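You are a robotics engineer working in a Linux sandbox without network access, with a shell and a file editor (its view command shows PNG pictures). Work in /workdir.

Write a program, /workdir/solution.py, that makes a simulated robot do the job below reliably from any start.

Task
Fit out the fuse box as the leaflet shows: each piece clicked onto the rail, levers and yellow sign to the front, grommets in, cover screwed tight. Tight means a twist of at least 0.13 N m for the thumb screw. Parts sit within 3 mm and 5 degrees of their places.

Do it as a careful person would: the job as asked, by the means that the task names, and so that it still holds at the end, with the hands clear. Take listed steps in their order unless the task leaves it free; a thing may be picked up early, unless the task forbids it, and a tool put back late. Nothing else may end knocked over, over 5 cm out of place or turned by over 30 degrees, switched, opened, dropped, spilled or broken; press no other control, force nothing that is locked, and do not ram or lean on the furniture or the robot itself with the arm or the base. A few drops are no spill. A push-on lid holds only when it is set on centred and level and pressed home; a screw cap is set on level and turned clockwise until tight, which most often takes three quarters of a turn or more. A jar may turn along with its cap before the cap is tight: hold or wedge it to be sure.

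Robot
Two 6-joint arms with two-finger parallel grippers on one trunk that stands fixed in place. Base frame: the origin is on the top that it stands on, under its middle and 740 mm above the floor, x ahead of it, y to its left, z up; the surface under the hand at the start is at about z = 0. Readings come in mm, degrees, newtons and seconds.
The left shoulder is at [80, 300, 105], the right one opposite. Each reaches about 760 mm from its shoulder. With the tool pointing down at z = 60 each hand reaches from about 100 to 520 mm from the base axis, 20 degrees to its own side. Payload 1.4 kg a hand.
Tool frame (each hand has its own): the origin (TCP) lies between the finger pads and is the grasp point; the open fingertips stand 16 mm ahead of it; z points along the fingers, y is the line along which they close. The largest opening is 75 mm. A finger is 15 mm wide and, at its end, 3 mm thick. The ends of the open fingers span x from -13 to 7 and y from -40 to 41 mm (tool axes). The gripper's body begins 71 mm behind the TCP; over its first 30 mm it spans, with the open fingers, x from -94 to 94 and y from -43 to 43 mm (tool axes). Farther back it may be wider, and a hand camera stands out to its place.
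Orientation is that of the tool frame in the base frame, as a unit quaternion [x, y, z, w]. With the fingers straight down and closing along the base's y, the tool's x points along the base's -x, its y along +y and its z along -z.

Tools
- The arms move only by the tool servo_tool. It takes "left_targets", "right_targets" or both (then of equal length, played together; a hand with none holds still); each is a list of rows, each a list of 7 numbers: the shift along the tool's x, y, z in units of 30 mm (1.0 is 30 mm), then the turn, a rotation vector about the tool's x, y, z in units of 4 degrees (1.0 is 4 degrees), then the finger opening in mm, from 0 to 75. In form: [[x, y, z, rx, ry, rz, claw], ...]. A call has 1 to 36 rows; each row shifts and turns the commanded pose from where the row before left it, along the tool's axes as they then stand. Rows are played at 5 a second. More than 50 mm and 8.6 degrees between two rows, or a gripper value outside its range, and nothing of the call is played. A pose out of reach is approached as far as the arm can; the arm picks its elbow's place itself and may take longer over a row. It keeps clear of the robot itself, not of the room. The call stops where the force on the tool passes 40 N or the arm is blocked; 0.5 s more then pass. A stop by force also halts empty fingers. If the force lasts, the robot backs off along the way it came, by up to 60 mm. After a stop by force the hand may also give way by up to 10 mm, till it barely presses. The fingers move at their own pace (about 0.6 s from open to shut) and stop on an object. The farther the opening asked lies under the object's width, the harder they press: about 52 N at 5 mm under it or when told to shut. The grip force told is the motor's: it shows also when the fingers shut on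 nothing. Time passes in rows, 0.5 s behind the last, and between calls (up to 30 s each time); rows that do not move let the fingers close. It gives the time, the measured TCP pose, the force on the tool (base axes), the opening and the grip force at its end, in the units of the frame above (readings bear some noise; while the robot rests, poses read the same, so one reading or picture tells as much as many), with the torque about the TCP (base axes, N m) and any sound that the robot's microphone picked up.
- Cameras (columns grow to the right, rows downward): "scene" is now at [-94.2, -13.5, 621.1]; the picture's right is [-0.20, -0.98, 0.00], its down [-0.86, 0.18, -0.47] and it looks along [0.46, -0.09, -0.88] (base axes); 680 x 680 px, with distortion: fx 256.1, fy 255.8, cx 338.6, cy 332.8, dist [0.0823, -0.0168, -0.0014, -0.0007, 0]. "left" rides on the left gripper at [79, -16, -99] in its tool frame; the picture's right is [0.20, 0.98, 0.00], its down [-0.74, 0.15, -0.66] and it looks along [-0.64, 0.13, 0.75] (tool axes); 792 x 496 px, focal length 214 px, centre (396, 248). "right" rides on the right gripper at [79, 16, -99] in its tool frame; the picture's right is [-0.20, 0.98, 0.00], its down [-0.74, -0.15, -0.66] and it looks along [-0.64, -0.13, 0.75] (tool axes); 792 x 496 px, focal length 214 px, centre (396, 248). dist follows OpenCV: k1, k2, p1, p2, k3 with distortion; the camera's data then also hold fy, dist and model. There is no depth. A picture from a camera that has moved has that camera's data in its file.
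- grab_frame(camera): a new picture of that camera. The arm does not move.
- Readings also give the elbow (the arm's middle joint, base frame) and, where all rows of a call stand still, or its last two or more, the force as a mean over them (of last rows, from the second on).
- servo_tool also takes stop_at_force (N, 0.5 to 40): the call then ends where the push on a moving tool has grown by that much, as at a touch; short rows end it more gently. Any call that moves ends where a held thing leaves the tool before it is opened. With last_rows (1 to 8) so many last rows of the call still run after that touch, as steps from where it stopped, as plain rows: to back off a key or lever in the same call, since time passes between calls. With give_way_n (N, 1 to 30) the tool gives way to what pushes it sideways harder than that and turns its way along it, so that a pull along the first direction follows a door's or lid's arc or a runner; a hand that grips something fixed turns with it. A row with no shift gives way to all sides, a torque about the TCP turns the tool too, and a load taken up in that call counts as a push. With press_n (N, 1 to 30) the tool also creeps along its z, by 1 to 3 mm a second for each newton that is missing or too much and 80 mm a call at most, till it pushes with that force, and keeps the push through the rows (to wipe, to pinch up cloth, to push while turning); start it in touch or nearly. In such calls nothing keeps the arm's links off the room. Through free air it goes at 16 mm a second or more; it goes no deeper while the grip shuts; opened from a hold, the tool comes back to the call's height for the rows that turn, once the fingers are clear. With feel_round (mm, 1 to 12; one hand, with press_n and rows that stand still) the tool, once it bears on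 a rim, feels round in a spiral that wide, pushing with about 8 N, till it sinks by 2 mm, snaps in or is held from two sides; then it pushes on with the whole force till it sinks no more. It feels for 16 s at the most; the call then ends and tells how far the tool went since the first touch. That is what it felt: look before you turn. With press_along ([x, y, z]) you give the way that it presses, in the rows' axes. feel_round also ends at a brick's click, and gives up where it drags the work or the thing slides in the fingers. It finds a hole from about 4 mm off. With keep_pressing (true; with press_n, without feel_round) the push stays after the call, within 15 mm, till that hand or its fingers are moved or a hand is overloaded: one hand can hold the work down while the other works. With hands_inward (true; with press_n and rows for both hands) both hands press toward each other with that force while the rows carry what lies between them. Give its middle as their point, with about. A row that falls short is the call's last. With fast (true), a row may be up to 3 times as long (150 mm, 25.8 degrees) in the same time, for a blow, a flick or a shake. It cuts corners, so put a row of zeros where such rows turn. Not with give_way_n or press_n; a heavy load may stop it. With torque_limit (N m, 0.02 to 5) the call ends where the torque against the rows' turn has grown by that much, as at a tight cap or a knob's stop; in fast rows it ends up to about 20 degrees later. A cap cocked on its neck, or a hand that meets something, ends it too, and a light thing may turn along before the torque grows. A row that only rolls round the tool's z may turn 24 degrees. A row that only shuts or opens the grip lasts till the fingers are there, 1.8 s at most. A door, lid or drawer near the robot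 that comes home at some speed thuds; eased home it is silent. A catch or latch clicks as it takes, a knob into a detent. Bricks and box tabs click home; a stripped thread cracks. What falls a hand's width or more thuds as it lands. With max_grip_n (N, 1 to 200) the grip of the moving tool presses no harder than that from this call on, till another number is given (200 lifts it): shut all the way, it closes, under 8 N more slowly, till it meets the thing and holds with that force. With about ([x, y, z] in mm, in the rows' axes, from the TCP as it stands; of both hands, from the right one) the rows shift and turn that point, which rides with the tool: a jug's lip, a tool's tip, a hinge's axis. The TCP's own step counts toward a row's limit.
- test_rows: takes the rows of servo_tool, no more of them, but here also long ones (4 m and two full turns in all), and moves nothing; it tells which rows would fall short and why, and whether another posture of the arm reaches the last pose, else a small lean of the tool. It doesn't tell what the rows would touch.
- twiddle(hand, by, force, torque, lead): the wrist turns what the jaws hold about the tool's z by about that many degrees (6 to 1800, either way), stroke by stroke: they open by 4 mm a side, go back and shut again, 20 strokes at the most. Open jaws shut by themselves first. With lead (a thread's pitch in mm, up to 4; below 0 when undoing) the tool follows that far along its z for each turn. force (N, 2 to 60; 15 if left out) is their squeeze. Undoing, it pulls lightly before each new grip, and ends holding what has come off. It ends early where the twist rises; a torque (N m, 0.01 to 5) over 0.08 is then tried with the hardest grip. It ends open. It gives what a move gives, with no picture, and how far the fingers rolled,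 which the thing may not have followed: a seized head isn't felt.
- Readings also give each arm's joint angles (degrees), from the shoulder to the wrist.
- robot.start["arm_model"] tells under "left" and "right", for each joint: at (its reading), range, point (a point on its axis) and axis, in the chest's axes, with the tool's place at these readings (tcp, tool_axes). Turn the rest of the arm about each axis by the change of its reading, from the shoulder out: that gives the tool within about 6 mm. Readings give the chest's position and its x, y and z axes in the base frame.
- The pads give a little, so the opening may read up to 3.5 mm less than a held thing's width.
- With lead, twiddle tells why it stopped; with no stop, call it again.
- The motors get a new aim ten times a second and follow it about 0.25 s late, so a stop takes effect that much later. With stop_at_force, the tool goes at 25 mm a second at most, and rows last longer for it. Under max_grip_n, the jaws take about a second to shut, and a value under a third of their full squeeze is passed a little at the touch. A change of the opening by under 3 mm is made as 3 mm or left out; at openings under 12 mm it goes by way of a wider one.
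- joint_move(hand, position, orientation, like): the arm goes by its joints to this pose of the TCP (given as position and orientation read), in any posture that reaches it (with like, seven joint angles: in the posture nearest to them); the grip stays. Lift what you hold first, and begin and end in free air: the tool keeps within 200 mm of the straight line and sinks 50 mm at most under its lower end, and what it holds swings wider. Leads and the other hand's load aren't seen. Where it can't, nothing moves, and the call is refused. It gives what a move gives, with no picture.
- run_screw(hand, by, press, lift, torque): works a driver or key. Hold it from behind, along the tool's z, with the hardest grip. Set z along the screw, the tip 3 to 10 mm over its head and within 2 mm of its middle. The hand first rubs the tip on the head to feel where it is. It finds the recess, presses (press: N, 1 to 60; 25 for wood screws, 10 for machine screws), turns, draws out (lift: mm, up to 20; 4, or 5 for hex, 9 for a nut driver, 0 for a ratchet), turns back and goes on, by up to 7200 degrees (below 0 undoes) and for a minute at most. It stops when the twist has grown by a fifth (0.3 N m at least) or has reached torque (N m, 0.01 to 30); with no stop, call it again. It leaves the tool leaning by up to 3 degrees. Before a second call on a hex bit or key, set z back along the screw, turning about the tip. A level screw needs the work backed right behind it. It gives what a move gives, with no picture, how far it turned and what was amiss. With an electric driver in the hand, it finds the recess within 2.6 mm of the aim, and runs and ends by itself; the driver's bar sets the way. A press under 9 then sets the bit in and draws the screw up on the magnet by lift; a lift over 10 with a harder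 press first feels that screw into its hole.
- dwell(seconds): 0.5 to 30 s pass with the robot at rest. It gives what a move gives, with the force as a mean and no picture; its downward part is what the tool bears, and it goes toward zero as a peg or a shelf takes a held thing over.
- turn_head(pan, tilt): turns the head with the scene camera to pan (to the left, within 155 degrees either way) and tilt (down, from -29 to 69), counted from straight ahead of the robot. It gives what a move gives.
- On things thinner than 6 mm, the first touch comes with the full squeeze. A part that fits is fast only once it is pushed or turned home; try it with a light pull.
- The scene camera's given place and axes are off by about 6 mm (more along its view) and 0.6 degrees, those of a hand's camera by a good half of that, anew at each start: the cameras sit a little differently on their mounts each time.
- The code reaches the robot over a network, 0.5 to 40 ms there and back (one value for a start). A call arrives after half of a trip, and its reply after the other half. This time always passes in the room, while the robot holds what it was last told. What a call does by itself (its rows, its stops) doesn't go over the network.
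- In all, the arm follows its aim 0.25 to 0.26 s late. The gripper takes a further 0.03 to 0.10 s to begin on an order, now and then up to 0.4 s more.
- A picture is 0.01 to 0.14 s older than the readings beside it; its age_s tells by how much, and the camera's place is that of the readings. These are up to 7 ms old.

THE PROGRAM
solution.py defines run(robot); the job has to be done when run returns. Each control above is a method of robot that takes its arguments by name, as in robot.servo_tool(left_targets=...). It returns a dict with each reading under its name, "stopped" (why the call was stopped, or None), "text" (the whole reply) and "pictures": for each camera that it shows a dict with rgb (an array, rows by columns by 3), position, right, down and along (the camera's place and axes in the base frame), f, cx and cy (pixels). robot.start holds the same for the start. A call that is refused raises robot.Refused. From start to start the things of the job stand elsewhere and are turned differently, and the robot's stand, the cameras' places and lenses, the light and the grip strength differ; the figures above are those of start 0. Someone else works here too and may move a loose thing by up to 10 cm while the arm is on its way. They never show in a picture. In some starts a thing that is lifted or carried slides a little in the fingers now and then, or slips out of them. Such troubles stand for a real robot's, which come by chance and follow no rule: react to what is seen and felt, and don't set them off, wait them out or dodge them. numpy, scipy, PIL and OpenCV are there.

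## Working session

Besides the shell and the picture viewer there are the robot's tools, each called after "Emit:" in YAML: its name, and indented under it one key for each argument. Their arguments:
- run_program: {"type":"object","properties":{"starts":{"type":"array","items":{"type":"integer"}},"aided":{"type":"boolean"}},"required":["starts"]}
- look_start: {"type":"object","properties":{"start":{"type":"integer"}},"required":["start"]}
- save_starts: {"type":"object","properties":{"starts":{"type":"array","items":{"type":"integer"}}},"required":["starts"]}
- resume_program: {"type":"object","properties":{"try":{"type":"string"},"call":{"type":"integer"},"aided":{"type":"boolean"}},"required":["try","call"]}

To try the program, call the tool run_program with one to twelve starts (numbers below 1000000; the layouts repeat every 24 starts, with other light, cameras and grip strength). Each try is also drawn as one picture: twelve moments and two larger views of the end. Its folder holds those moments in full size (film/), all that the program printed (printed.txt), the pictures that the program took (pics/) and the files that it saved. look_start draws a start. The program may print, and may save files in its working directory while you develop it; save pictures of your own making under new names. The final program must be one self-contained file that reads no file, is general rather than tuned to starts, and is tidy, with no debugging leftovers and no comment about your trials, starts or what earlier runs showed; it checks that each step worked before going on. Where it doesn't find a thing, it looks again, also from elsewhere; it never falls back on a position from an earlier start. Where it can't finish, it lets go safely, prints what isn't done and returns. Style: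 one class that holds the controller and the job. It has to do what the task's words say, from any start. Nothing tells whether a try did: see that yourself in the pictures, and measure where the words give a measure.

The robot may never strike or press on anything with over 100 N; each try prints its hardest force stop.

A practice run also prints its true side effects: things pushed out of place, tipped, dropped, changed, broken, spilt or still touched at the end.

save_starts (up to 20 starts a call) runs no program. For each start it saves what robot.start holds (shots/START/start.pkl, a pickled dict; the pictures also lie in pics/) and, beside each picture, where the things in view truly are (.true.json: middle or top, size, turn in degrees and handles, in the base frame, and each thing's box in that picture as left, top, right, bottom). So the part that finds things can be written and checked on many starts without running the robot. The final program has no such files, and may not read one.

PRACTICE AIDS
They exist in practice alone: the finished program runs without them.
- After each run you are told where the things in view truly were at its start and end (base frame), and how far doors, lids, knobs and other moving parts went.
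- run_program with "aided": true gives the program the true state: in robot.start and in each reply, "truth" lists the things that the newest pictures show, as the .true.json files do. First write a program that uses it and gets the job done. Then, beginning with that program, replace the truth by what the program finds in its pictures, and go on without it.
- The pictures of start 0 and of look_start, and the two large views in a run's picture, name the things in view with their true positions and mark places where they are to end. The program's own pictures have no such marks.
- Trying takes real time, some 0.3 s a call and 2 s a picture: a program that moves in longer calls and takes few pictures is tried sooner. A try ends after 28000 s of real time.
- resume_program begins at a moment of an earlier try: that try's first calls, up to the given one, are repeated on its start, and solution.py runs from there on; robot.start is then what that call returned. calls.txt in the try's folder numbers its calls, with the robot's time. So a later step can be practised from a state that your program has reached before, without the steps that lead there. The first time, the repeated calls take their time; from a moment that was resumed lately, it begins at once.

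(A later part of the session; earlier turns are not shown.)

```bash
cd /workdir && sed -n 780,1153p src/4_class.py
```

```text
            if values and max(values) > 5:
                return q[order[np.argmax(values)]]
            weights[focus] = 0

    def hiding_places(self):
        """Where a thing may lie that is not flat on the bench, the likeliest places first.

        These are the puzzles and, once a thing has been lost, the box, the cover and the other things round that spot.
        """
        points = [centre_of(thing) for thing in self.loose(UNKNOWN)]
        places, points = [], np.reshape(points, (-1, 3))
        while len(points):
            near = densest(points, 70)
            places.append(points[near].mean(0))
            points = points[~near]
        if self.lost is not None:
            points = [self.lost] + [centre_of(thing) for thing in self.loose(*SMALL)]
            for thing in self.things:
                if thing.kind in (BOX, COVER):
                    points += list(carry(thing.pose, grid((-110, -37, 37, 110), (-38, 38), (0,))))
            bonus = 100 * (np.arange(len(places) + len(points)) < len(places))
            points, places = np.array(places + points) * (1, 1, 0), []
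            for point in points[np.argsort(norm((points - self.lost)[:, :2], axis=1) - bonus)]:
                places += [point] * (not within([point], places, 30)[0])
        self.chart(*self.loose(UNKNOWN), floor=0)
        around = cells(np.reshape(places, (-1, 1, 3)) + disc(0, 0, 15, (0,)))
        return np.c_[np.reshape(places, (-1, 3))[:, :2], self.heights[around[..., 0], around[..., 1], 0].min(1, initial=99)]

    def agreement(self, views, kind, pose):
        """How well the second best of some views bears out a thing in a pose; not at all where there is no room for it."""
        shape, supports = model(kind).shape, [0, 0]
        if (self.gaps(carry(pose, model(kind).skin)) < -5).mean() > .15:
            return 0
        for view in views:
            others = self.around(view)
            if in_sight(view, carry(pose, shape.corners), others).mean() > .25:
                found = track(view, shape, pose, others, (3, 3, 2, 2, 2, 2))
                supports.append(found.support * (likeness(view, shape, found.pose, others, True) > .3))
        self.trace('agreement %s %s' % (carry(pose, shape.middle).round(), np.round(supports[2:], 2).tolist()), None)
        return sorted(supports)[-2]

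    def views_of(self, place):
        """Views of a place from several sides."""
        points, views = place + grid((-30, 0, 30), (-30, 0, 30), (15,)), []
        for _ in range(4):
            goal = self.best_vantage(points, np.ones(len(points)), [view.pose[:3, 3] for view in views])
            if goal is not None:
                with contextlib.suppress(RuntimeError):
                    self.travel(self.forward(goal))
                    views.append(self.look())
        return views

    def hunt(self, kind, most):
        """Looks in up to so many places for a missing thing that lies on or leans against another."""
        shape = model(kind).shape
        for place in self.hiding_places()[:most * (kind in self.missing() and kind in SMALL)]:
            self.trace('hunt %s' % place, None)
            views = self.views_of(place)
            self.things = self.others(*[thing for thing in self.loose(*SMALL)
                                        if self.surplus(thing) and norm(centre_of(thing) - place) < 90])
            self.chart(*self.loose(UNKNOWN), floor=0)
            for _ in range(min(3, len(views)) * (len(views) > 1)):
                bodies = [self.around(view) for view in views]
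                poses = [triangulate(views, shape, found.pose, bodies)
                         for found in search_askew(views[0], kind, place, 45, bodies[0])]
                merits = [self.agreement(views, kind, pose) for pose in poses]
                if max(merits) > .62:
                    thing = self.add(kind, poses[np.argmax(merits)])
                    thing.askew = True
                    self.things = self.others(*[other for other in self.loose(UNKNOWN)
                                                if norm(centre_of(other) - centre_of(thing)) < 90])
                    for view in views:
                        self.check_facing(view, thing)
                    return
                views.append(views.pop(0))

    def search_for(self, kind, places):
        """If a thing of this kind is missing, looks for it all over the bench and then in so many hiding places."""
        if kind in self.missing():
            points = self.bench_points(30, 10)
            self.survey(points, 1.0 * (norm(points - BASE[self.hand], axis=1) < 800), [kind])
            self.hunt(kind, places)

    @contextlib.contextmanager
    def other_hand(self):
        """Lets the other arm work for a while, with this one folded."""
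        self.park()
        try:
            self.prepare(self.helper)
            yield
        finally:
            self.stand_clear()
            self.hand = self.fitter

    def park(self):
        """Folds the arm, turned as far to its own side as there is room."""
        self.chart()
        postures = np.array([(swing * SIDE[self.hand], *FOLDED) for swing in range(60, -61, -20)])
        self.travel(self.forward(postures[np.argmax(self.room(postures))]))

    def take_stock(self):
        """Finds the bench, the box and the loose things, and calibrates the arm that is to fit them."""
        views = self.look_round()
        for self.hand in SIDE:
            self.take_aim()
            self.glide([np.r_[self.aimed()[0], FOLDED]])
        views += self.look_round()
        self.find_bench(views)
        if not self.find_box(views):
            for self.hand in SIDE:
                self.glide([(-35 * SIDE[self.hand], *FOLDED)])
            views = self.look_round((-75, -25, 25, 75))
            self.find_bench(views)
            if not self.find_box(views):
                raise RuntimeError('the box and its leaflet are not to be seen')
        self.find_walls(views)
        points = self.bench_points(30, 10)
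        weights = np.ones(len(points))
        for view in views:
            weights[in_sight(view, points, self.around(view), 15)] = 0
        for view in views:
            weights[within(points, self.stray_points(view, 15), 25)] = 2
        self.fitter, self.helper = sorted(SIDE, key=lambda hand: norm(BASE[hand] - self.box.pose[:3, 3]))
        self.hand = self.helper
        self.park()
        self.prepare(self.fitter)
        self.survey(points, weights * (norm(points - BASE[self.hand], axis=1) < 800))

    # ------------------------------------------------------------ planning

    def grasp_costs(self, poses, grasps, play=20):
        """For a thing in each of these poses, the cost of each grasp; infinite where it won't do."""
        tools = poses[:, None] @ np.array([grasp.pose for grasp in grasps])
        (q, slack), (back, back_slack) = (self.inverse(tools @ shift(z=-way)) for way in (0, BACK[-1]))
        slack = np.minimum(slack, back_slack + 1)
        good = (slack > 3.5) & (tools[..., 2, 2] < -.3)
        room = np.full(good.shape, float(MARGINS[-1]))
        openings = np.array([round(grasp.width) + play for grasp in grasps])
        for opening, share in itertools.product(set(openings), (0, .8, 1.6)):
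            some = good & (openings == opening)
            room[some] = np.minimum(room[some], self.clearance((q + share * (back - q))[some], opening) + 2 * (share > 0))
            good &= room > 3.9
        cost = 10 / np.maximum(slack, 1) + 8 / np.maximum(room - 2, 1) + [grasp.cost for grasp in grasps]
        for mishap in self.mishaps:
            cost += 8 * (norm((tools - mishap)[..., :3, 3], axis=-1) < 50) * (norm((tools - mishap)[..., :3, :3], axis=(2, 3)) < .5)
        return np.where(good, cost, np.inf)

    def free_places(self, thing, count, rests=None):
        """Poses for a thing on free spots of the bench, in its resting poses or in these."""
        shape = model(thing.kind)
        rests = np.array(rests or [rest for rest in shape.rests if thing.kind != SCREW or rest[2, 2] < .7])
        angle, radius = self.random.uniform((-2.2, 170), (2.2, 440), (8 * count, 2)).T
        x, y, _ = BASE[self.hand]
        poses = (shift(x + radius * np.cos(angle), y + radius * np.sin(angle))
                 @ turn(Z, self.random.uniform(0, 360, len(angle))) @ rests[np.arange(len(angle)) % len(rests)])
        points = carry(poses, shape.skin)
        return poses[self.on_bench(points, 60).all(1) & (self.gaps(points).min(1) >= 10)][:count]

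    def plan(self, thing, seat):
        """The next grasp on the cheapest way to a thing's seat, or to one of many places, and where it takes the thing."""
        grasps, starts = model(thing.kind).grasps, symmetries(thing.kind, resting(thing))
        self.chart(thing, *[other for other in self.things if other.seated and thing.kind in CAPS])
        if seat.ndim == 2:
            ends = symmetries(thing.kind, seat)
            last = self.grasp_costs(ends, grasps, 12) + [0 if grasp.seats else np.inf for grasp in grasps]
        else:
            ends, last = seat, self.grasp_costs(seat, grasps)
        self.chart(thing)
        wide, tight = self.grasp_costs(starts, grasps), self.grasp_costs(starts, grasps, 9) + 5
        first = np.minimum(wide, tight)
        to_go, targets = last.min(0), ends[last.argmin(0)]
        onward = np.zeros(len(grasps), bool)
        if (first.min(0) + to_go).min() > 12:
            places = self.free_places(thing, 600)
            costs = self.grasp_costs(places, grasps)
            way = norm(places[:, :2, 3] - thing.pose[:2, 3], axis=1) / 250
            for _ in range(3):
                via = costs + (8 + way + (costs + to_go).min(1))[:, None]
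                better = via.min(0) < to_go
                to_go[better], targets[better] = via.min(0)[better], places[via.argmin(0)[better]]
                onward |= better
        start, k = np.unravel_index((first + to_go).argmin(), first.shape)
        return Record(cost=first[start, k] + to_go[k], grasp=grasps[k], start=starts[start],
                      target=targets[k], final=not onward[k],
                      opening=round(grasps[k].width) + (20 if wide[start, k] < tight[start, k] else 9))

    def slanted_grasps(self, thing):
        """Grasps that the arm can reach, not square to a thing. It turns to fit the fingers as they shut."""
        start, middle, size = resting(thing), thing.shape.middle, np.ptp(thing.shape.corners, axis=0)
        heading, lean, roll, depth, rise = self.random.uniform((-40, 0, 0, 8, 0), (40, 60, 360, 14, 7), (400000, 5)).T
        tools = shift(z=rise) @ self.leaning(carry(start, middle), heading, lean, roll) @ shift(z=-depth)
        tools, grasps = inv(start) @ tools[self.inverse(tools)[1] > 3.5], []
        for tool in tools[abs(tools[:, :3, Y]).max(1) > .7][:10000]:
            axis = abs(tool[:3, Y]).argmax()
            slant = Rotation.align_vectors(np.eye(3)[axis] * np.sign(tool[axis, Y]), tool[:3, Y])[0].as_rotvec(degrees=True)
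            held = about(middle, from_vector([0, 0, 0, *slant])) @ tool
            grasps.append(Record(pose=tool, held=held @ shift(y=carry(inv(held), middle)[Y]), width=size[axis],
                                 cost=norm(slant) / 2))
        return grasps

    def plan_snatch(self, thing):
        """Any grasp at all on a thing for which there is no plan, so as to set it down somewhere better."""
        self.chart(thing)
        start, grasps, play = resting(thing), [], 12
        if thing.kind == GROMMET:
            grasps, play = self.slanted_grasps(thing), 26
        elif thing.askew:
            grasps = model(thing.kind).grasps + (side_grasps(half_width(thing.kind)) if thing.kind in CAPS else [])
        if not grasps:
            return Record(cost=np.inf)
        costs = self.grasp_costs(start[None], grasps, play)[0]
        grasp = grasps[costs.argmin()]
        return Record(cost=costs.min(), grasp=grasp, start=start, target=None, final=False,
                      opening=round(grasp.width) + play)

    def leaning(self, point, heading, lean, roll):
        """Tool poses at a point, leaning from straight down towards headings that count from straight out."""
        x, y, _ = point - BASE[self.hand]
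        return shift(*point) @ turn(Z, np.degrees(np.arctan2(y, x)) + heading) @ turn(Y, 180 - lean) @ turn(Z, roll)

    def plan_drag(self, thing):
        """A free stretch of bench that leads a thing to where it can be grasped, and a tool pose with the tip on its top."""
        self.chart(thing)
        pose = resting(thing)
        skin, middle = carry(pose, model(thing.kind).skin), carry(pose, thing.shape.middle)
        ways = np.vstack([carry(turn(Z, np.arange(0, 360, 15)), (length, 0, 0)) for length in (35, 60, 90, 130)])
        gaps = self.gaps(skin + np.linspace(0, ways, 10)[:, :, None]).min(2)
        ways = ways[(gaps[1:] >= np.minimum(gaps[0], 6)).all(0) & self.on_bench(middle + ways, 80)]
        reach = norm(middle + ways - BASE[self.hand], axis=1)
        costs = self.grasp_costs(shift(*ways.T) @ pose, model(thing.kind).grasps).min(1, initial=30)
        top = skin[skin[:, 2] > skin[:, 2].max() - 1.5].mean(0)
        tools = self.leaning(top, *grid((-40, -20, 0, 20, 40), np.arange(0, 63, 4), np.arange(0, 360, 15)).T) @ shift(*-TIP)
        astride = (abs(tools[:, :3, Y] @ pose[:3, Z]) < .2) & (abs(tools[:, Z, Y]) < .12)
        tools = tools[astride | (thing.kind != SCREW)]
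        for way in ways[np.argsort(costs + abs(reach - 380) / 25 + norm(ways, axis=1) / 30)][:12]:
            q, slack = self.inverse(shift(*(np.linspace(0, way, 4) + (0, 0, 1)).T)[:, None] @ tools)
            good = slack.min(0) > 3
            room = self.clearance(q[:, good].reshape(-1, 6), 9).reshape(4, -1).min(0)
            merit = np.minimum(slack.min(0)[good], 12) + room - 10 * abs(tools[good, Z, Y]) - 5 * tools[good, Z, Z]
            if (room > 3.9).any():
                return way, tools[good][np.argmax(np.where(room > 3.9, merit, -99))]
        return None, None

    # ------------------------------------------------------------ handling

    def pass_on(self, thing):
        """Has the other arm set a thing down where this one can take it."""
        def shift_over(thing, places):
            self.set_down(self.box.pose @ self.fetch(thing, places))

        places = self.free_places(thing, 1500)
        places = places[self.grasp_costs(places, model(thing.kind).grasps).min(1) < 6]
        with self.other_hand(), contextlib.suppress(LookupError):
            self.do_step(shift_over, thing.kind, inv(self.box.pose) @ places)

    def drag(self, thing):
        """Draws a thing that can't be grasped where it lies to a better place, with the fingertips on its top."""
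        way, tool = self.plan_drag(thing)
        if way is None:
            if self.hand == self.fitter and norm(centre_of(thing) - BASE[self.helper]) < 720:
                self.pass_on(thing)
            raise RuntimeError('the %s was out of reach' % thing.kind)
        self.arm.opening = 50
        self.travel(self.forward(self.column(tool, 25)[-1]))
        start = thing.pose
        if not self.refresh(self.look(), thing):
            raise RuntimeError('the %s is not where it was' % thing.kind)
        tool = shift(*(thing.pose - start)[:2, 3]) @ tool
        self.set_fingers(9)
        self.move(shift(z=4) @ tool)
        self.settle(shift(z=4) @ tool, 2, TIP, tries=2)
        path = [self.pushing(pose, carry(pose, TIP), pull * unit(way) + (0, 0, -3))
                for pose, pull in zip(shift(*np.linspace(0, way, 8).T) @ tool, (0, 1, 2, 2, 2, 2, 2, 1))]
        self.glide(path[:1], .2); self.trace('on top', None)
        self.glide(path[1:], .15); self.trace('dragged', None)
        self.glide(self.column(self.tool(), 35), .3)
        self.set_fingers(50)
        view, pose, thing.askew = self.look(), levelled(thing.kind, thing.pose), False
        middle = carry(pose, thing.shape.middle)
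        found = search(view, thing.shape, pose, [(middle + way / 2)[:2]], np.arange(-45, 46, 15), 25 + norm(way) / 2,
                       self.around(view, thing))
        thing.pose = found.pose if found.support > .4 else shift(*way) @ pose
        if not self.refresh(view, thing):
            thing.pose = pose
            raise RuntimeError('the %s is not where it was drawn to' % thing.kind)

    def lookout(self, thing, tool):
        """Joint angles for a view of a thing, if other things hide it from the hand in this pose."""
        eye, points = (tool @ self.arm.mount)[:3, 3], carry(thing.pose, thing.shape.corners)
        bodies = [(other.shape, other.pose) for other in self.others(thing) if other.kind != UNKNOWN]
        if (cast(bodies, eye, unit(points - eye)).depth < norm(points - eye, axis=1) - 10).mean() > .5:
            return self.best_vantage(points, np.ones(len(points)), [])

    def pick(self, thing, seat):
        """Goes to a thing, looks at it from close by, takes it and lifts it. Returns the plan that it follows."""
        for _ in range(6):
            step = self.plan(thing, seat)
            if not np.isfinite(step.cost):
                step = self.plan_snatch(thing)
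            if not np.isfinite(step.cost):
                self.drag(thing)
                continue
            self.arm.opening = step.opening
            thing.pose = step.start
            back = shift(z=-BACK[np.argmax(self.inverse(step.start @ step.grasp.pose @ shift(z=-BACK))[1] > 2.4)])
            detour = self.lookout(thing, step.start @ step.grasp.pose @ back)
            self.travel(step.start @ step.grasp.pose @ back if detour is None else self.forward(detour))
            view = self.look()
            if not self.refresh(view, thing):
                raise RuntimeError('the %s is not where it was' % thing.kind)
            way, angle = apart(thing.pose, step.start)
            goal = thing.pose @ step.grasp.pose
            if way < 8 and angle < 12 and self.inverse(goal)[1] > 1 and not self.disturbed(view, thing.pose[:3, 3], thing):
                break
        else:
            raise RuntimeError('no grasp for the ' + thing.kind)
        if detour is not None:
            self.travel(goal @ back)
        self.move(goal @ shift(z=-6))
        self.settle(goal @ shift(z=-6), 1.5, tries=2)
        self.move(goal)
        self.settle(goal, 1.0, tries=2)
        tool = self.tool()
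        self.set_fingers(0, 25 if thing.kind == SCREW else 200)
        if not step.grasp.width - 5 < self.width < step.grasp.width + 2:
            raise RuntimeError('the grasp of the %s missed' % thing.kind)
        self.held, self.grip, self.span = thing, self.squared(inv(tool) @ thing.pose, step.grasp), self.width
        thing.askew = False
        self.glide(self.column(self.tool(), 25), .3)
        return step

    @staticmethod
    def squared(grip, grasp):
        """A grip after the fingers have centred the thing and squared it up."""
        change = to_vector(grip @ grasp.pose)
        return from_vector(change * (1, 0, 1, 0, 1, 0)) @ inv(grasp.held)

    def let_go(self, room=20):
        """Opens the fingers and draws the hand back."""
        thing = self.held
        thing.pose, self.held = self.tool() @ self.grip, None
        self.set_fingers(min(75, round(self.width + room)))
        start = self.forward(self.aimed())
        path, slack = self.inverse(start @ shift(z=-np.arange(5, 41, 5)))
        self.glide(path[slack > 0], .35)

    def set_down(self, pose):
        """Sets the held thing on the bench in a resting pose."""
        thing = self.held
        self.travel(self.forward(self.column(pose @ inv(self.grip), LYING)[-1]), .8)
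        view = self.look()
        self.measure_grip(view)
        if self.disturbed(view, pose[:3, 3], thing):
            raise RuntimeError('something has been moved')
        goal = pose @ inv(self.grip)
        self.move(shift(z=5) @ goal)
        self.settle(shift(z=5) @ goal, 2, tries=2)
        self.move(shift(z=-9) @ self.forward(self.aimed()), .25)
        self.relax()
        self.let_go()
        if not self.refresh(self.look(), thing):
            raise RuntimeError('the %s did not stay as it was set down' % thing.kind)

    def fetch(self, thing, seat):
        """Gets a thing into the hand with a grasp that can seat it. Returns the seat's pose for that grasp."""
        for _ in range(6):
            step = self.pick(thing, self.box.pose @ seat)
            if step.final:
                return inv(self.box.pose) @ step.target
            if step.target is None:
                self.put_away()
            else:
                self.set_down(step.target)
        raise RuntimeError('no way to bring the %s to its place' % thing.kind)
```

```bash
cd /workdir && cat src/5_job.py
```

```text
    # ------------------------------------------------------------ fitting

    def survey_seat(self):
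        """Measures the held thing and the box in one picture. Returns the box's pose as seen from here."""
        view = self.look()
        self.measure_grip(view)
        found = self.sight_box(view)
        return found.pose if found.support > .3 else self.box.pose

    def hold_at(self, pose, tolerance):
        goal = pose @ inv(self.grip)
        self.move(goal)
        self.settle(goal, tolerance, self.grip[:3, 3])

    def reaches(self, pose):
        return self.inverse(pose @ inv(self.grip))[1] > 1.5

    def offset(self, pose):
        """Where the held thing is, seen from a pose, with the arm's bending under load taken off."""
        q = self.joints()
        return to_vector(inv(pose) @ self.forward(q - SAG * STIFFNESS * (self.aimed() - q)) @ self.grip)

    def press(self, pose, force=(0, 0, 0), rows=4):
        """Aims the held thing at a pose and beyond, so that it presses with a force in the pose's axes."""
        aim = self.pushing(pose @ inv(self.grip), pose[:3, 3], pose[:3, :3] @ force)
        rows = max(rows, int(max(apart(*self.forward([self.aimed(), aim])) / np.array([25, 5]))) + 1)
        self.play(np.linspace(self.aimed(), aim, rows + 1)[1:])

    def snap_in(self, home, count):
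        """Presses the held piece, harder and harder, until so many pieces are on the rail. Tells whether it snapped."""
        before = self.snaps
        for force in (12, 24, 32, 39, 46, 52):
            if self.snaps - self.pops < count:
                self.press(home, (.5, 0, -force))
        self.trace('pressed', home)
        self.press(home); self.trace('relaxed', home)
        return self.snaps > before or self.snaps - self.pops >= count

    def on_rail(self):
        return [thing for thing in self.things if thing.kind in CAPS and thing.seated]

    def leave(self, pose, room=12):
        """Lets go of a thing that is in its place."""
        thing = self.held
        thing.seated = True
        try:
            self.let_go(room)
        finally:
            thing.pose = pose

    def clip_on(self, thing, place):
        """Hooks a piece's front foot on the rail, against its neighbour or the end stop, and presses it home."""
        seat = self.fetch(thing, place)
        self.travel(self.box.pose @ shift(-9, 0, 22) @ seat @ inv(self.grip), .7)
        tilt, beside = about((0, 18, 0), turn(X, 3.5)), 10 if thing.kind == ORDER[0] else 20
        for aside in (1.5, 2.5, 3.5, 4.5):
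            home = self.survey_seat() @ place
            turned = inv(place) @ seat
            self.grip = self.grip @ inv(turned)
            seat = place
            self.press(home @ shift(-4, -3, beside) @ tilt); self.trace('beside', home)
            self.press(home @ shift(0, -3, beside) @ tilt, (aside, 0, 0)); self.trace('against', home)
            self.press(home @ shift(0, -3, 4) @ tilt, (1.5, 0, -2)); self.trace('touch', home)
            self.press(home @ shift(0, 0, 2) @ tilt, (1.5, 3, -2)); self.trace('hook', home)
            self.press(home @ shift(0, 0, 1), (1, 2, -4)); self.trace('level', home)
            if self.offset(home)[Z] < 4 and self.snap_in(home, len(self.on_rail()) + 1):
                return self.leave(self.box.pose @ place)
            self.press(home @ shift(-2, 0, 24))
        raise RuntimeError('the %s does not click in' % thing.kind)

    def secure(self, *_):
        """Presses the pieces down again if one was heard to pop off the rail and not to snap back."""
        pieces = self.on_rail()
        for piece in sorted(pieces, key=lambda piece: carry(inv(self.box.pose), piece.pose[:3, 3])[X]):
            if self.snaps - self.pops >= len(pieces):
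                return
            self.chart(*pieces)
            grasps = [grasp for grasp in model(piece.kind).grasps if grasp.seats]
            grasp = grasps[self.grasp_costs(piece.pose[None], grasps, 12).argmin()]
            self.arm.opening = grasp.width + 12
            self.travel(piece.pose @ grasp.pose)
            self.settle(piece.pose @ grasp.pose, tries=2)
            self.set_fingers(0)
            self.held, self.grip, self.span = piece, inv(grasp.pose), self.width
            self.snap_in(piece.pose, len(pieces))
            self.leave(piece.pose)
        if self.snaps - self.pops < len(pieces):
            print('A piece may not be clicked in.')

    def slot_in(self, thing, place):
        """Dips a corner of a grommet into its notch, slides it up to the notch's side and pushes it down."""
        seat = self.fetch(thing, place)
        tilts = [turn(Y, 13 * way) for way in BOTH]
        k = np.argmax([self.inverse(self.box.pose @ seat @ shift(z=34) @ tilt @ inv(self.grip))[1] for tilt in tilts])
        way, tilt = BOTH[k], tilts[k]
        self.travel(self.box.pose @ seat @ shift(-4 * way, 0, 42) @ tilt @ inv(self.grip), .7)
        for across in (0, 0, 1.3, -1.3, 2.5, -2.5):
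            home = self.survey_seat() @ seat @ shift(y=across)
            aside = way * 6
            self.hold_at(home @ shift(-4 * way, 0, 35) @ tilt, .8); self.trace('over', home)
            self.press(home @ shift(-4 * way, 0, 23) @ tilt); self.trace('dip', home)
            if self.offset(home)[Z] < 29:
                self.press(home @ shift(z=23.5) @ tilt, (aside, 0, 0)); self.trace('hook', home)
                self.press(home @ shift(z=22) @ turn(Y, 3 * way), (aside, 0, -2)); self.trace('level', home)
                self.press(home @ shift(z=14), (aside / 2, 0, -3)); self.trace('half', home)
                if self.offset(home)[Z] < 20:
                    for force in (5, 15, 28):
                        self.press(home, (0, 0, -force)); self.trace('press', home)
                    self.press(home); self.trace('relaxed', home)
                    return self.leave(self.box.pose @ seat)
            self.press(home @ shift(-4 * way, 0, 42) @ tilt)
        raise RuntimeError('the grommet does not go into its notch')

    def put_on(self, thing, place):
        """Dips the front right corner of the cover's window beside the pieces, slides it up to them and lowers it."""
        self.fetch(thing, place)
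        tilt = about((-100, 23, 0), turn(X, 4) @ turn(Y, 1))
        self.travel(self.box.pose @ place @ shift(3, -3, 36) @ inv(self.grip), .6)
        for _ in range(5):
            home = self.survey_seat() @ place
            self.hold_at(home @ shift(3, -3, 25) @ tilt, 1.2); self.trace('over', home)
            self.press(home @ shift(3, -3, 12) @ tilt, (0, 0, -1.5)); self.trace('touch', home)
            self.press(home @ shift(z=10) @ tilt, (-3, 3, -1.5)); self.trace('hook', home)
            self.press(home @ shift(z=5), (-1.5, 1.5, -3)); self.trace('level', home)
            self.press(home, (0, 0, -5)); self.trace('down', home)
            self.press(home); self.trace('relaxed', home)
            if self.offset(home)[Z] < 3:
                return self.leave(self.box.pose @ place)
            self.press(home @ shift(z=32))
        raise RuntimeError('the cover does not go on')

    def stand_in(self, thing, place):
        """Rocks a screw's tip into the cover's hole, stirs it into the post and starts the thread."""
        seat = self.fetch(thing, place)
        cover = next(other for other in self.things if other.kind == COVER)
        self.travel(self.box.pose @ seat @ shift(z=24) @ inv(self.grip), .7)
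        for attempt, heading in enumerate((0, 180, 90, 270) * 2):
            view = self.look()
            self.measure_grip(view)
            found = track(view, cover.shape, cover.pose, self.around(view, cover), (2, 2, 1, .3, .3, .5), cover.pose)
            home = (found.pose if found.support > .4 else cover.pose) @ shift(z=-RIM) @ seat
            way = turn(Z, heading)
            tilt, short = way @ turn(Y, 5 + .7 * attempt) @ inv(way), shift(*carry(way, (-1.5, 0, 0)))
            if not self.reaches(home @ shift(z=15) @ tilt):
                continue
            self.hold_at(home @ short @ shift(z=15) @ tilt, .7); self.trace('over', home)
            self.press(home @ short @ shift(z=9) @ tilt, (0, 0, -1), 8); self.trace('touch', home)
            self.press(home @ shift(z=9) @ tilt, carry(way, (2, 0, -1.2)), 12); self.trace('hook', home)
            self.press(home @ shift(z=7), carry(way, (1.5, 0, -2.5)), 8); self.trace('level', home)
            if self.offset(home)[Z] < 10 + attempt / 2 and self.start_thread(home):
                return self.leave(self.box.pose @ seat @ shift(z=4), 14)
            self.press(home @ shift(z=24))
        raise RuntimeError('the screw does not find its thread')

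    def start_thread(self, home):
        """Stirs the held screw in the cover's hole and turns it a little. Tells whether it then holds against a pull."""
        turns = [pose for pose in home @ turn(Z, np.arange(15, -26, -5)) if self.reaches(pose @ shift(z=5))] or [home]
        for heading in (0, 180, 90, 270, 45, 225, 135, 315):
            self.press(turns[0] @ shift(z=5), carry(turn(Z, heading), (3.5, 0, -2)), 3)
            if norm(self.offset(home)[:2]) > 9:
                self.trace('astray', home)
                return False
        self.press(turns[0] @ shift(z=5), (0, 0, -4)); self.trace('down', home)
        self.press(turns[-1] @ shift(z=5), (0, 0, -4))
        self.press(turns[-1] @ shift(z=5), (0, 0, -1)); self.trace('turned', home)
        *aside, low = self.offset(home)[:3]
        self.press(turns[-1] @ shift(z=low + 4), (0, 0, 6)); self.trace('pull', home)
        if norm(aside) > 5 or self.offset(home)[Z] > low + 2.5:
            return False
        self.press(turns[-1] @ shift(z=low))
        return True

    def tighten(self, _, place):
        """Turns a screw clockwise, stroke by stroke, until the wrist feels well over the twist asked for."""
        def standing():
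            return [thing for thing in self.things if thing.kind == SCREW and apart(thing.pose, self.box.pose @ place)[0] < 9]

        if not standing():
            self.do_step(self.stand_in, SCREW, place)
        screw, = standing()
        self.chart(screw)
        poses = self.box.pose @ place @ shift(z=2.5) @ turn(Z, -np.arange(0, 720, 3)) @ model(SCREW).grasps[0].pose
        q, slack = self.inverse(poses)
        good = (slack > 6) & (self.clearance(q, 36) > 3)
        arc = max(np.split(np.arange(len(q)), np.nonzero(~good)[0]), key=len)[1:]
        if len(arc) < 20:
            raise RuntimeError('no room to turn the screw')
        back, forth = q[arc], self.inverse(shift(z=-2) @ poses[arc])[0]
        self.arm.opening = 36
        self.travel(poses[arc[0]])
        firm = tight = False
        for _ in range(1600 // len(arc) + 4):
            self.settle(poses[arc[0]], 1.5, tries=2)
            self.set_fingers(0)
            if not 14 < self.width < 21:
                self.things = self.others(*[screw] * (self.width < 5))
                raise RuntimeError('the fingers miss the screw')
            twists = [self.play([angles]) or self.reading[self.hand + '_wrist_torque'][Z] for angles in forth[1:6]] if firm else [0] * 5
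            self.trace('twists %s' % twists, None)
            tight = np.mean(twists[1:]) > TWIST
            if tight:
                self.relax()
            else:
                firm = 'torque' in (self.follow(forth[5 * firm:], torque_limit=.14) or '')
            self.set_fingers(36)
            if tight:
                screw.pose = self.box.pose @ place
                return
            self.glide(back[np.argmin(abs(back - self.aimed()).max(1))::-1])
        raise RuntimeError('the screw does not get tight')

    # ------------------------------------------------------------ the whole job

    def choose(self, kind, place):
        """The loose thing of a kind that is easiest to bring to a place."""
        self.search_for(kind, 7)
        if kind in self.missing() and self.hand == self.fitter:
            with self.other_hand():
                self.search_for(kind, 2)
        if not self.loose(kind):
            self.search_for(kind, 3)
        things = self.loose(kind)
        if not things:
            raise LookupError('no %s is to be seen' % kind)
        return min(things, key=lambda thing: self.plan(thing, self.box.pose @ place).cost) if things[1:] else things[0]

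    def put_away(self):
        """Sets the held thing down close by, where it can be taken again; if need be, tilted as it is held."""
        thing, tool = self.held, self.tool()
        pose, fingers = tool @ self.grip, carry(tool, gripper(self.hand, round(self.width)).skin)
        lowest = min(carry(pose, thing.shape.corners)[:, Z].min(), fingers[:, Z].min() - 4)
        self.chart()
        for rests in (None, [shift(*-carry(pose, thing.shape.middle)[:2], -lowest) @ pose]):
            places = self.free_places(thing, 900, rests)
            costs = (self.grasp_costs(places, [Record(pose=inv(self.grip), width=self.width, cost=0)])[:, 0]
                     + np.minimum(self.grasp_costs(places, model(thing.kind).grasps).min(1), 99))
            if np.isfinite(costs).any():
                thing.askew = bool(rests)
                return self.set_down(places[np.argmin(costs + apart(places, pose)[0] / 100)])
        raise RuntimeError('no room to set the %s down' % thing.kind)

    def recover(self, thing):
        """Frees the hand, or else looks for a thing round where it was last known to be."""
        if self.held:
            return self.leave(self.held.pose) if self.held.seated else self.put_away()
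        self.set_fingers(min(75, round(self.width) + 20))
        if thing and not thing.seated:
            self.things, self.lost = self.others(thing), centre_of(thing)
            points, known = self.bench_points(30, 10), self.others()
            points = points[np.argsort(norm(points - self.lost, axis=1))[:100]]
            self.survey(points, np.ones(len(points)), [thing.kind], 6)
            for found in self.others(*known):
                if found.kind == thing.kind == GROMMET:
                    found.pose = tipped_over(thing.pose, found.pose)
            self.hunt(thing.kind, 2)

    def steps(self):
        """The leaflet's steps: what is done, the kind of thing that it takes, and its place in the box."""
        widths = np.array([18 * (1 + (kind in WIDE)) for kind in ORDER])
        posts = [shift(POST_X * side, 0, RIM - 7) for side in BOTH]
        return ([(self.slot_in, GROMMET, shift(NOTCH_X * side, WALL_Y, NOTCH_Z)) for side in BOTH]
                + [(self.clip_on, kind, shift(x, 0, FOOT)) for kind, x in zip(ORDER, 99 - widths.cumsum() + widths / 2)]
                + [(self.secure, None, None), (self.put_on, COVER, shift(z=RIM))]
                + [(self.stand_in, SCREW, post) for post in posts] + [(self.tighten, None, post) for post in posts])

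    def do_step(self, action, kind, place):
        """Tries a step until it works, shunning the poses in which the hand has come to grief."""
        thing, self.mishaps = None, []
        for attempt in range(8):
            try:
                if attempt:
                    self.recover(thing)
                thing = kind and self.choose(kind, place)
                return action(thing, place)
            except self.troubles as trouble:
                if thing and thing.seated:
                    return
                print('Trying again: %s.' % trouble)
                self.mishaps.append(self.tool())
        raise RuntimeError('no more tries')

    def stand_clear(self):
        """Sets down what the hand holds and folds the arm."""
        for _ in range(3):
            try:
                self.recover(None)
                return self.park()
            except self.troubles as trouble:
                print('While standing clear: %s.' % trouble)

    def work(self):
        steps = self.steps()
        try:
            self.take_stock()
            self.mark('stock')
            while steps:
                self.do_step(*steps[0])
                steps.pop(0)
                self.mark('s%d' % (16 - len(steps)))
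            print('The fuse box is fitted out.')
        except (LookupError, *self.troubles) as trouble:
            print('Stopped: %s.' % trouble)
            print('Not done: %s.' % ', '.join(kind or action.__name__ for action, kind, _ in steps))
        self.stand_clear()

    def trace(self, tag, home):
        pass

    def mark(self, name):
        pass
```

```bash
cd /workdir && sed -n 1,378p src/4_class.py
```

```text
# ---------------------------------------------------------------- the job

CELL, CHART_CORNER, CHART_SIZE = 2.0, np.array([-500.0, -1100.0]), (750, 1100)
MARGINS = np.array([0, 2, 4, 6, 10, 16])
TALLEST, LYING = 82, 36         # heights of the loose things
SIGHT = 430.0                   # how far a hand's camera tells things apart
BACK = np.array([40, 32, 24])   # how far a hand stands back from a grasp, as reach allows
ORDER = ('red isolator', 'yellow trip switch', 'orange cooker trip', 'purple ring trip', 'blue heater trip',
         'black shed trip', 'green lighting trip', 'green lighting trip', 'blanking piece')
FOLDED = (-25, 88, 85, 0, 0)    # the joints of an arm at rest, from the shoulder on
ZENITH = np.array([300.0, 0.0, 4500.0])
ENOUGH = {SCREW: .52}           # support that it takes to accept a fit, where it is less than usual
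TWIST = .2                      # N m read at the wrist, its friction included, that count as tight
SMALL = (GROMMET, GROMMET, *ORDER, SCREW, SCREW)
STOCK = (*SMALL, COVER, HOLDER)


def plain_to_see(eye, points):
    distance = norm(points - eye, axis=1)
    return (distance < SIGHT) & (eye[2] - points[:, 2] > .4 * distance)


def cells(points):
    return np.clip((points[..., :2] - CHART_CORNER) / CELL + .5, 0, np.array(CHART_SIZE) - 1).astype(int)


def centre_of(thing):
    return carry(thing.pose, thing.shape.middle)


def resting(thing):
    return thing.pose if thing.askew else levelled(thing.kind, thing.pose)


def tipped_over(before, pose):
    """A grommet's top and bottom look alike. One that has tipped over lies with its top away from where it stood."""
    middle = model(GROMMET).shape.middle
    top = before[:3, Z] + unit(carry(pose, middle) - carry(before, middle)) * (.5, .5, 0)
    return pose if pose[:3, Z] @ top >= 0 else pose @ about(middle, turn(Y, 180))


def symmetries(kind, pose):
    """The poses in which a thing looks the same as in this one."""
    if kind == SCREW and abs(pose[Z, Z]) > .7:
        return pose @ turn(Z, np.arange(0, 360, 15))
    return pose @ np.array(MIRROR[:2 if kind in (GROMMET, 'blanking piece') else 1])


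class FuseBoxFitter:
    """Drives the arms, keeps track of the things on the bench and does the job.

    A step that does not work out raises RuntimeError; the job then frees the hand,
    looks again and tries anew.
    """

    def __init__(self, robot):
        self.robot, self.reading = robot, robot.start
        self.troubles = (RuntimeError, ValueError, robot.Refused)
        self.random = np.random.default_rng(0)
        self.arms = {}
        for hand in SIDE:
            mount = inv(self.read_pose(hand)) @ camera_pose(robot.start['pictures'][hand])
            self.arms[hand] = Record(aim=inverse(hand, self.read_pose(hand))[0], exact=False, opening=75,
                                     zero=np.zeros(6), stand=np.eye(4), flange=np.eye(4), errors=np.zeros(17),
                                     given_mount=mount, mount=mount, sightings=[])
        self.hand, self.fitter, self.helper = 'left', 'left', 'right'
        self.things, self.count, self.box = [], 0, None
        self.held = self.grip = self.span = self.lost = None
        self.bench, self.walls, self.surveying = None, [], True
        self.heights = self.bulky = None
        self.mishaps, self.snaps, self.pops = [], 0, 0

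    # ------------------------------------------------------------ readings and moves

    @property
    def arm(self):
        return self.arms[self.hand]

    @property
    def width(self):
        return self.reading[self.hand + '_width']

    def read_pose(self, hand):
        pose = shift(*self.reading[hand + '_position'])
        pose[:3, :3] = Rotation.from_quat(self.reading[hand + '_orientation']).as_matrix()
        return pose

    def motors_at(self, read_pose):
        return inverse(self.hand, read_pose)[0]

    def motors(self):
        return self.motors_at(self.read_pose(self.hand))

    def links(self, q):
        return [self.arm.stand @ frame for frame in links(self.hand, q)]

    def forward(self, q):
        return self.arm.stand @ forward(self.hand, q) @ self.arm.flange

    def inverse(self, pose):
        return inverse(self.hand, inv(self.arm.stand) @ pose @ inv(self.arm.flange))

    def true_joints(self, motors):
        return motors + self.arm.zero + sag(self.hand, motors)

    def motors_for(self, q):
        return np.clip(q - self.arm.zero - sag(self.hand, q - self.arm.zero), LOWEST + .5, HIGHEST - .5)

    def joints(self):
        return self.true_joints(self.motors())

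    def tool(self):
        return self.forward(self.joints())

    def aimed(self):
        """The joint angles last commanded."""
        return self.true_joints(self.arm.aim)

    def take_aim(self):
        """Makes the commanded pose known, as it drifts over many rows, by a joint move to where the arm is. For free air."""
        pose = self.read_pose(self.hand)
        self.arm.aim = self.motors_at(pose)
        with contextlib.suppress(self.robot.Refused):
            self.reading = self.robot.joint_move(hand=self.hand, position=pose[:3, 3].tolist(),
                                                 orientation=Rotation.from_matrix(pose[:3, :3]).as_quat().tolist())
            self.arm.exact = True

    def play(self, path, **options):
        """One servo call through these joint angles, one row each. Tells why it stopped, if it did."""
        arm, path = self.arm, np.asarray(path)
        motors = self.motors_for(path)
        poses = forward(self.hand, np.vstack([arm.aim, motors]))
        steps = to_vector(inv(poses[:-1]) @ poses[1:]) / (30, 30, 30, 4, 4, 4)
        rows = [[*step, arm.opening] for step in steps.tolist()]
        self.reading = self.robot.servo_tool(**{self.hand + '_targets': rows}, **options)
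        arm.aim = motors[-1]
        sounds = self.reading['text'].partition('heard:')[2].partition('\n')[0]
        self.snaps, self.pops = self.snaps + sounds.count('snap'), self.pops + sounds.count('pop')
        if self.reading['stopped']:
            arm.aim, arm.exact = self.motors(), False
        thing = self.held
        if thing and (abs(self.width - self.span) > 4 or 'left the tool' in (self.reading['stopped'] or '')):
            passed = np.argmin(abs(path - self.joints()).max(1))
            thing.pose, self.held = self.forward(path[max(passed - 2, 0)]) @ self.grip, None
            raise RuntimeError('the %s slipped out' % thing.kind)
        return self.reading['stopped']

    def glide(self, corners, pace=1.0):
        if self.follow(corners, pace):
            raise RuntimeError('a move ended early: ' + self.reading['stopped'])

    def follow(self, corners, pace=1.0, **options):
        """Follows straight lines in joint space from the present aim, gently at ends and bends. Tells why it stopped."""
        corners = np.array([self.aimed(), *corners])
        legs = [leg(a, b) for a, b in zip(corners, corners[1:])]
        path = np.vstack(legs)
        poses = forward(self.hand, self.motors_for(path))
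        way, angle = apart(poses[:-1], poses[1:])
        rows = np.maximum(way / 42, angle / 8) / pace + 1e-9
        bends = norm(np.diff(unit(np.diff(corners, axis=0)), axis=0), axis=1) ** 2 / 2
        rows[np.cumsum([len(part) for part in legs])[:-1] - 1] += pace * bends
        time = np.r_[0, np.cumsum(rows)]
        calls = int(time[-1] // 30) + 1
        for start in np.arange(calls) * time[-1] / calls:
            length = time[-1] / calls
            count = int(np.ceil(length + min(3.0, 2 * np.sqrt(length))))
            speed = np.minimum(1, np.minimum(np.arange(count) + .7, count - np.arange(count) - .5) / 2.6)
            moments = start + length * np.cumsum(speed) / speed.sum()
            stopped = self.play(np.stack([np.interp(moments, time, angles) for angles in path.T], 1), **options)
            if stopped:
                return stopped

    def line(self, start, goal):
        """Joint angles along the straight way between two tool poses."""
        share = np.linspace(0, 1, int(max(apart(start, goal)) / 4) + 2)[1:, None]
        path, room = self.inverse(start @ from_vector(share * to_vector(inv(start) @ goal)))
        if room.min() < 0:
            raise RuntimeError('a pose is out of reach')
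        return path

    def move(self, goal, pace=.4):
        self.glide(self.line(self.forward(self.aimed()), goal), pace)

    def creep(self, goal):
        """A short move from where the tool really is, with an allowance for each joint's friction."""
        q, aim = self.joints(), self.aimed()
        step = self.inverse(goal)[0] - q
        way = np.sign(step)
        new = np.where(abs(step) > .1, q + step + way * np.clip(way * (aim - q), .05, .8), aim)
        if self.play(np.linspace(aim, new, int(apart(self.tool(), goal)[0] / 5) + 2)[1:]):
            raise RuntimeError('a move ended early: ' + self.reading['stopped'])

    def settle(self, goal, tolerance=1.0, point=(0, 0, 0), tries=5):
        """Creeps until a point that rides with the tool is at its goal."""
        for _ in range(tries):
            tool = self.tool()
            miss, angle = carry(goal, point) - carry(tool, point), apart(tool, goal)[1]
            if angle < .7 and norm(miss) < tolerance:
                return
            if angle > 7 or norm(miss) > 14:
                raise RuntimeError('the hand is held up')
            self.creep(shift(*miss) @ tool if angle < .7 else goal)

    def pushing(self, tool, point, force):
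        """The joint angles to aim at for the soft arm to push with a force at a point, with the tool in this pose."""
        q = self.inverse(tool)[0]
        return q + joint_torques(self.links(q), point, force) * (1 / STIFFNESS + SAG)

    def set_fingers(self, opening, force=200):
        self.arm.opening = opening
        self.play([self.aimed()] * 3, max_grip_n=force)

    def relax(self):
        """Aims at where the hand is, so that it no longer pushes."""
        self.glide([self.joints()], .5)

    # ------------------------------------------------------------ keeping clear

    def add(self, kind, pose, shape=None):
        """Enters a thing in the map. A small one takes the place of any that was thought to be on its spot."""
        thing = Record(kind=kind, pose=pose, shape=shape or model(kind).shape, seated=False, askew=False,
                       facing=0.0, edges=0)
        twins = [other for other in self.loose(*SMALL)
                 if kind in SMALL and norm(centre_of(other) - centre_of(thing)) < (21 if other.kind == kind else 15)]
        self.things = self.others(*twins) + [thing]
        self.count += 1
        return thing

    def others(self, *skip):
        return [thing for thing in self.things if not any(thing is other for other in skip)]

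    def robot_parts(self):
        """The mast, the arms' feet and the idle arm."""
        parts = [np.vstack([disc(0, 0, 40, (0, 700)), disc(-170, 0, 40, (0, 700))]), disc(0, 0, 55, (0, 100))]
        for hand, (x, y, _) in BASE.items():
            parts += [disc(x, y, 50, (0, 135)), grid((x - 38, x + 38), (y - 102, y + 102), (0, 12))]
            if hand != self.hand:
                places = [frame[:3, 3] for frame in links(hand, inverse(hand, self.read_pose(hand))[0])]
                parts += [np.vstack([disc(x, y, 70, (0, z + 60)) for x, y, z in pair])
                          for pair in zip(places[1:], places[2:])]
        return parts

    def chart(self, *skip, floor=-100):
        """Draws the heights of all that stands on the bench, widened by each of the margins."""
        parts = self.robot_parts() + self.walls + [carry(thing.pose, part) for thing in self.others(self.held, *skip)
                                                   for part in thing.shape.parts]
        height = np.full(CHART_SIZE, -100, 'i2')
        for part in sorted(parts, key=lambda part: part[:, 2].max()):
            corners = ((part[:, :2] - CHART_CORNER) / CELL).round().astype('i4')
            cv2.fillConvexPoly(height, cv2.convexHull(corners[:, ::-1].copy()), round(part[:, 2].max()))
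        if self.surveying:
            height, floor = cv2.dilate(height, np.ones((17, 17), 'u1')), TALLEST
        height = np.maximum(height, floor)
        self.heights = np.stack([cv2.dilate(height, cv2.getStructuringElement(
            cv2.MORPH_ELLIPSE, (2 * round(margin / CELL) + 1,) * 2)) for margin in MARGINS], -1)
        self.bulky = cv2.dilate(height, np.ones((41, 41), 'u1'))

    def gaps(self, points):
        """Distances from points to what is charted, up to the widest margin."""
        cell = cells(points)
        above = points[..., 2:].astype('f4') - self.heights[cell[..., 0], cell[..., 1]]
        return np.minimum(np.maximum(above, np.r_[-99, MARGINS[:-1]].astype('f4')).min(-1), MARGINS[-1])

    def clearance(self, path, opening, load=None):
        """The least room round the arm, its hand and a load, at each of these joint angles."""
        skin = gripper(self.hand, opening).skin
        give = np.where(skin[:, 2] > -14, 2.5, 0)
        if load is not None:
            skin, give = np.vstack([skin, load]), np.r_[give, np.zeros(len(load))]
        rooms = []
        for part in np.array_split(path, len(path) // 400 + 1):
            frames = self.links(part)
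            points = carry(frames[-1] @ self.arm.flange, skin)
            elbow, bend, wrist = (frames[k][:, :3, 3] for k in (2, 3, 4))
            limbs = np.concatenate([np.linspace(elbow, bend, 6, axis=1), wrist[:, None]], 1)
            cell = cells(limbs)
            palm = carry(frames[5], np.array([[0, 0, -86.0]]))
            local = carry(inv(frames[1]), np.concatenate([palm, points[:, ::5]], 1))
            upper_arm = norm(local - np.clip(local, 0, (0, 0, 264)), axis=2)
            upper_arm = np.minimum(upper_arm[:, 0] - 136, upper_arm.min(1) - 45)
            rooms.append(np.min([(self.gaps(points) + give).min(1), (points[..., 2] + 2 * give).min(1),
                                 upper_arm, carry(inv(frames[0]), wrist[:, None])[:, 0, X] - 70,
                                 (limbs[..., 2] - 45 - np.maximum(self.bulky[cell[..., 0], cell[..., 1]], 0)).min(1)], 0))
        return np.concatenate(rooms)

    def room(self, path):
        """Clearance with the hand as it is."""
        load = carry(self.grip, model(self.held.kind).skin) if self.held else None
        return self.clearance(np.atleast_2d(path), round(max(self.width, self.arm.opening)), load)

    def column(self, pose, height):
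        """Joint angles that lift the tool from a pose, leaning it outward only where it has to."""
        outward = unit((pose[:3, 3] - BASE[self.hand]) * (1, 1, 0))
        leans, pulls = grid(np.arange(0, 45, 1.5), (0, 8, 16, 30)).T
        path = [self.inverse(pose)[0]]
        for rise in np.linspace(0, height, int(height / 10) + 2)[1:]:
            motion = from_vector(np.c_[-pulls[:, None] * outward + (0, 0, rise),
                                       leans[:, None] * np.cross(outward, (0, 0, 1))])
            q, room = self.inverse(about(pose[:3, 3], motion) @ pose)
            path.append(q[np.argmin(leans + pulls / 3 + 30 * np.maximum(3 - room, 0))])
        return np.array(path[1:])

    def route(self, start, goal):
        """Corners of a free way in joint space: the shortest one through a cloud of free postures.

        Where most ways prove blocked, the search goes on in a smaller cloud that holds the folded postures.
        """
        need = min(12, *self.room([start, goal])) - .6
        share, size = self.random.uniform((-.3, 0), (1.3, 1), (600, 2)).T[..., None]
        cloud = start + np.clip(share, 0, 1) * (goal - start) + size * self.random.normal(
            (0, -20, 0, -5, 0, 0), (22, 20, 28, 25, 25, 35), (len(size), 6))
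        folded = [(end[0] + swing, *FOLDED) for end in (start, goal) for swing in (-20, -10, 0, 10, 20)]
        cloud = np.clip(np.vstack([folded, cloud]), LOWEST + 4, HIGHEST - 4)
        for nod in (0, 2):
            cloud = cloud[self.room(cloud + (0, nod, 0, 0, 0, 0)) >= MARGINS[-1]] if len(cloud) else cloud
        nodes = np.vstack([start, goal, cloud[:160]])
        lengths = norm(nodes[:, None] - nodes, axis=2) + 10
        free = set()
        for attempt in itertools.count():
            if attempt == 300:
                lengths = lengths[:50, :50]
            onward, chain = dijkstra(lengths, indices=1, return_predecessors=True)[1], [0]
            if onward[0] < 0:
                raise RuntimeError('no free way for the arm')
            while chain[-1] != 1:
                chain.append(onward[chain[-1]])
            for a, b in set(zip(chain, chain[1:])) - free:
                if all(self.room(leg(nodes[a], nodes[b])[::every]).min() >= need for every in (7, 1)):
                    free.add((a, b))
                else:
                    lengths[a, b] = lengths[b, a] = 0
            if free.issuperset(zip(chain, chain[1:])):
                return nodes[chain[1:]]

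    def way_up(self, pose, room=11):
        """The part of the column over a pose that it takes to get into the clear."""
        path = np.vstack([self.inverse(pose)[0], self.column(pose, 130)])
        rooms = self.room(path)
        return path[:np.argmax(rooms >= min(room, rooms.max())) + 1]

    def travel(self, goal, pace=1.0):
        """Takes the hand to a pose by a free way, coming down on it where the room is tight."""
        self.chart(floor=LYING)
        if not self.arm.exact:
            self.glide(self.way_up(self.tool()), .5)
            self.take_aim()
        up, down = self.way_up(self.forward(self.aimed())), self.way_up(goal)[::-1]
        self.glide([*up, *self.route(up[-1], down[0])], pace)
        self.take_aim()
        if len(down) > 1 or apart(self.tool(), goal)[0] > 3:
            self.glide(down, .4)
        if apart(self.tool(), goal)[0] > 14:
            self.arm.exact = False
            raise RuntimeError('the hand did not arrive')

    # ------------------------------------------------------------ looking

    def look(self):
        """A view from the working hand."""
        arm = self.arm
        picture = self.robot.grab_frame(camera=self.hand)['pictures'][self.hand]
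        motors = self.motors_at(camera_pose(picture) @ inv(arm.given_mount))
        tool = self.forward(self.true_joints(motors))
        view = make_view(picture, tool @ arm.mount)
        view.motors, view.tool = motors, tool
        view.own = [(gripper(self.hand, round(self.width)), tool)] + self.robot_bodies(self.hand)
        if self.held:
            self.held.pose = tool @ self.grip
        return view

    def robot_bodies(self, looking=None):
        """The robot's own shapes with their poses, without the hand that looks."""
        fixed, *limbs, hand_shape = robot_shapes()
        bodies = [(shape, np.eye(4)) for shape in fixed]
        for hand, arm in self.arms.items():
            frames = [arm.stand @ frame for frame in links(hand, inverse(hand, self.read_pose(hand))[0] + arm.zero)]
            bodies += list(zip(limbs, frames)) + [(hand_shape, frames[-1])] * (hand != looking)
        return bodies
```

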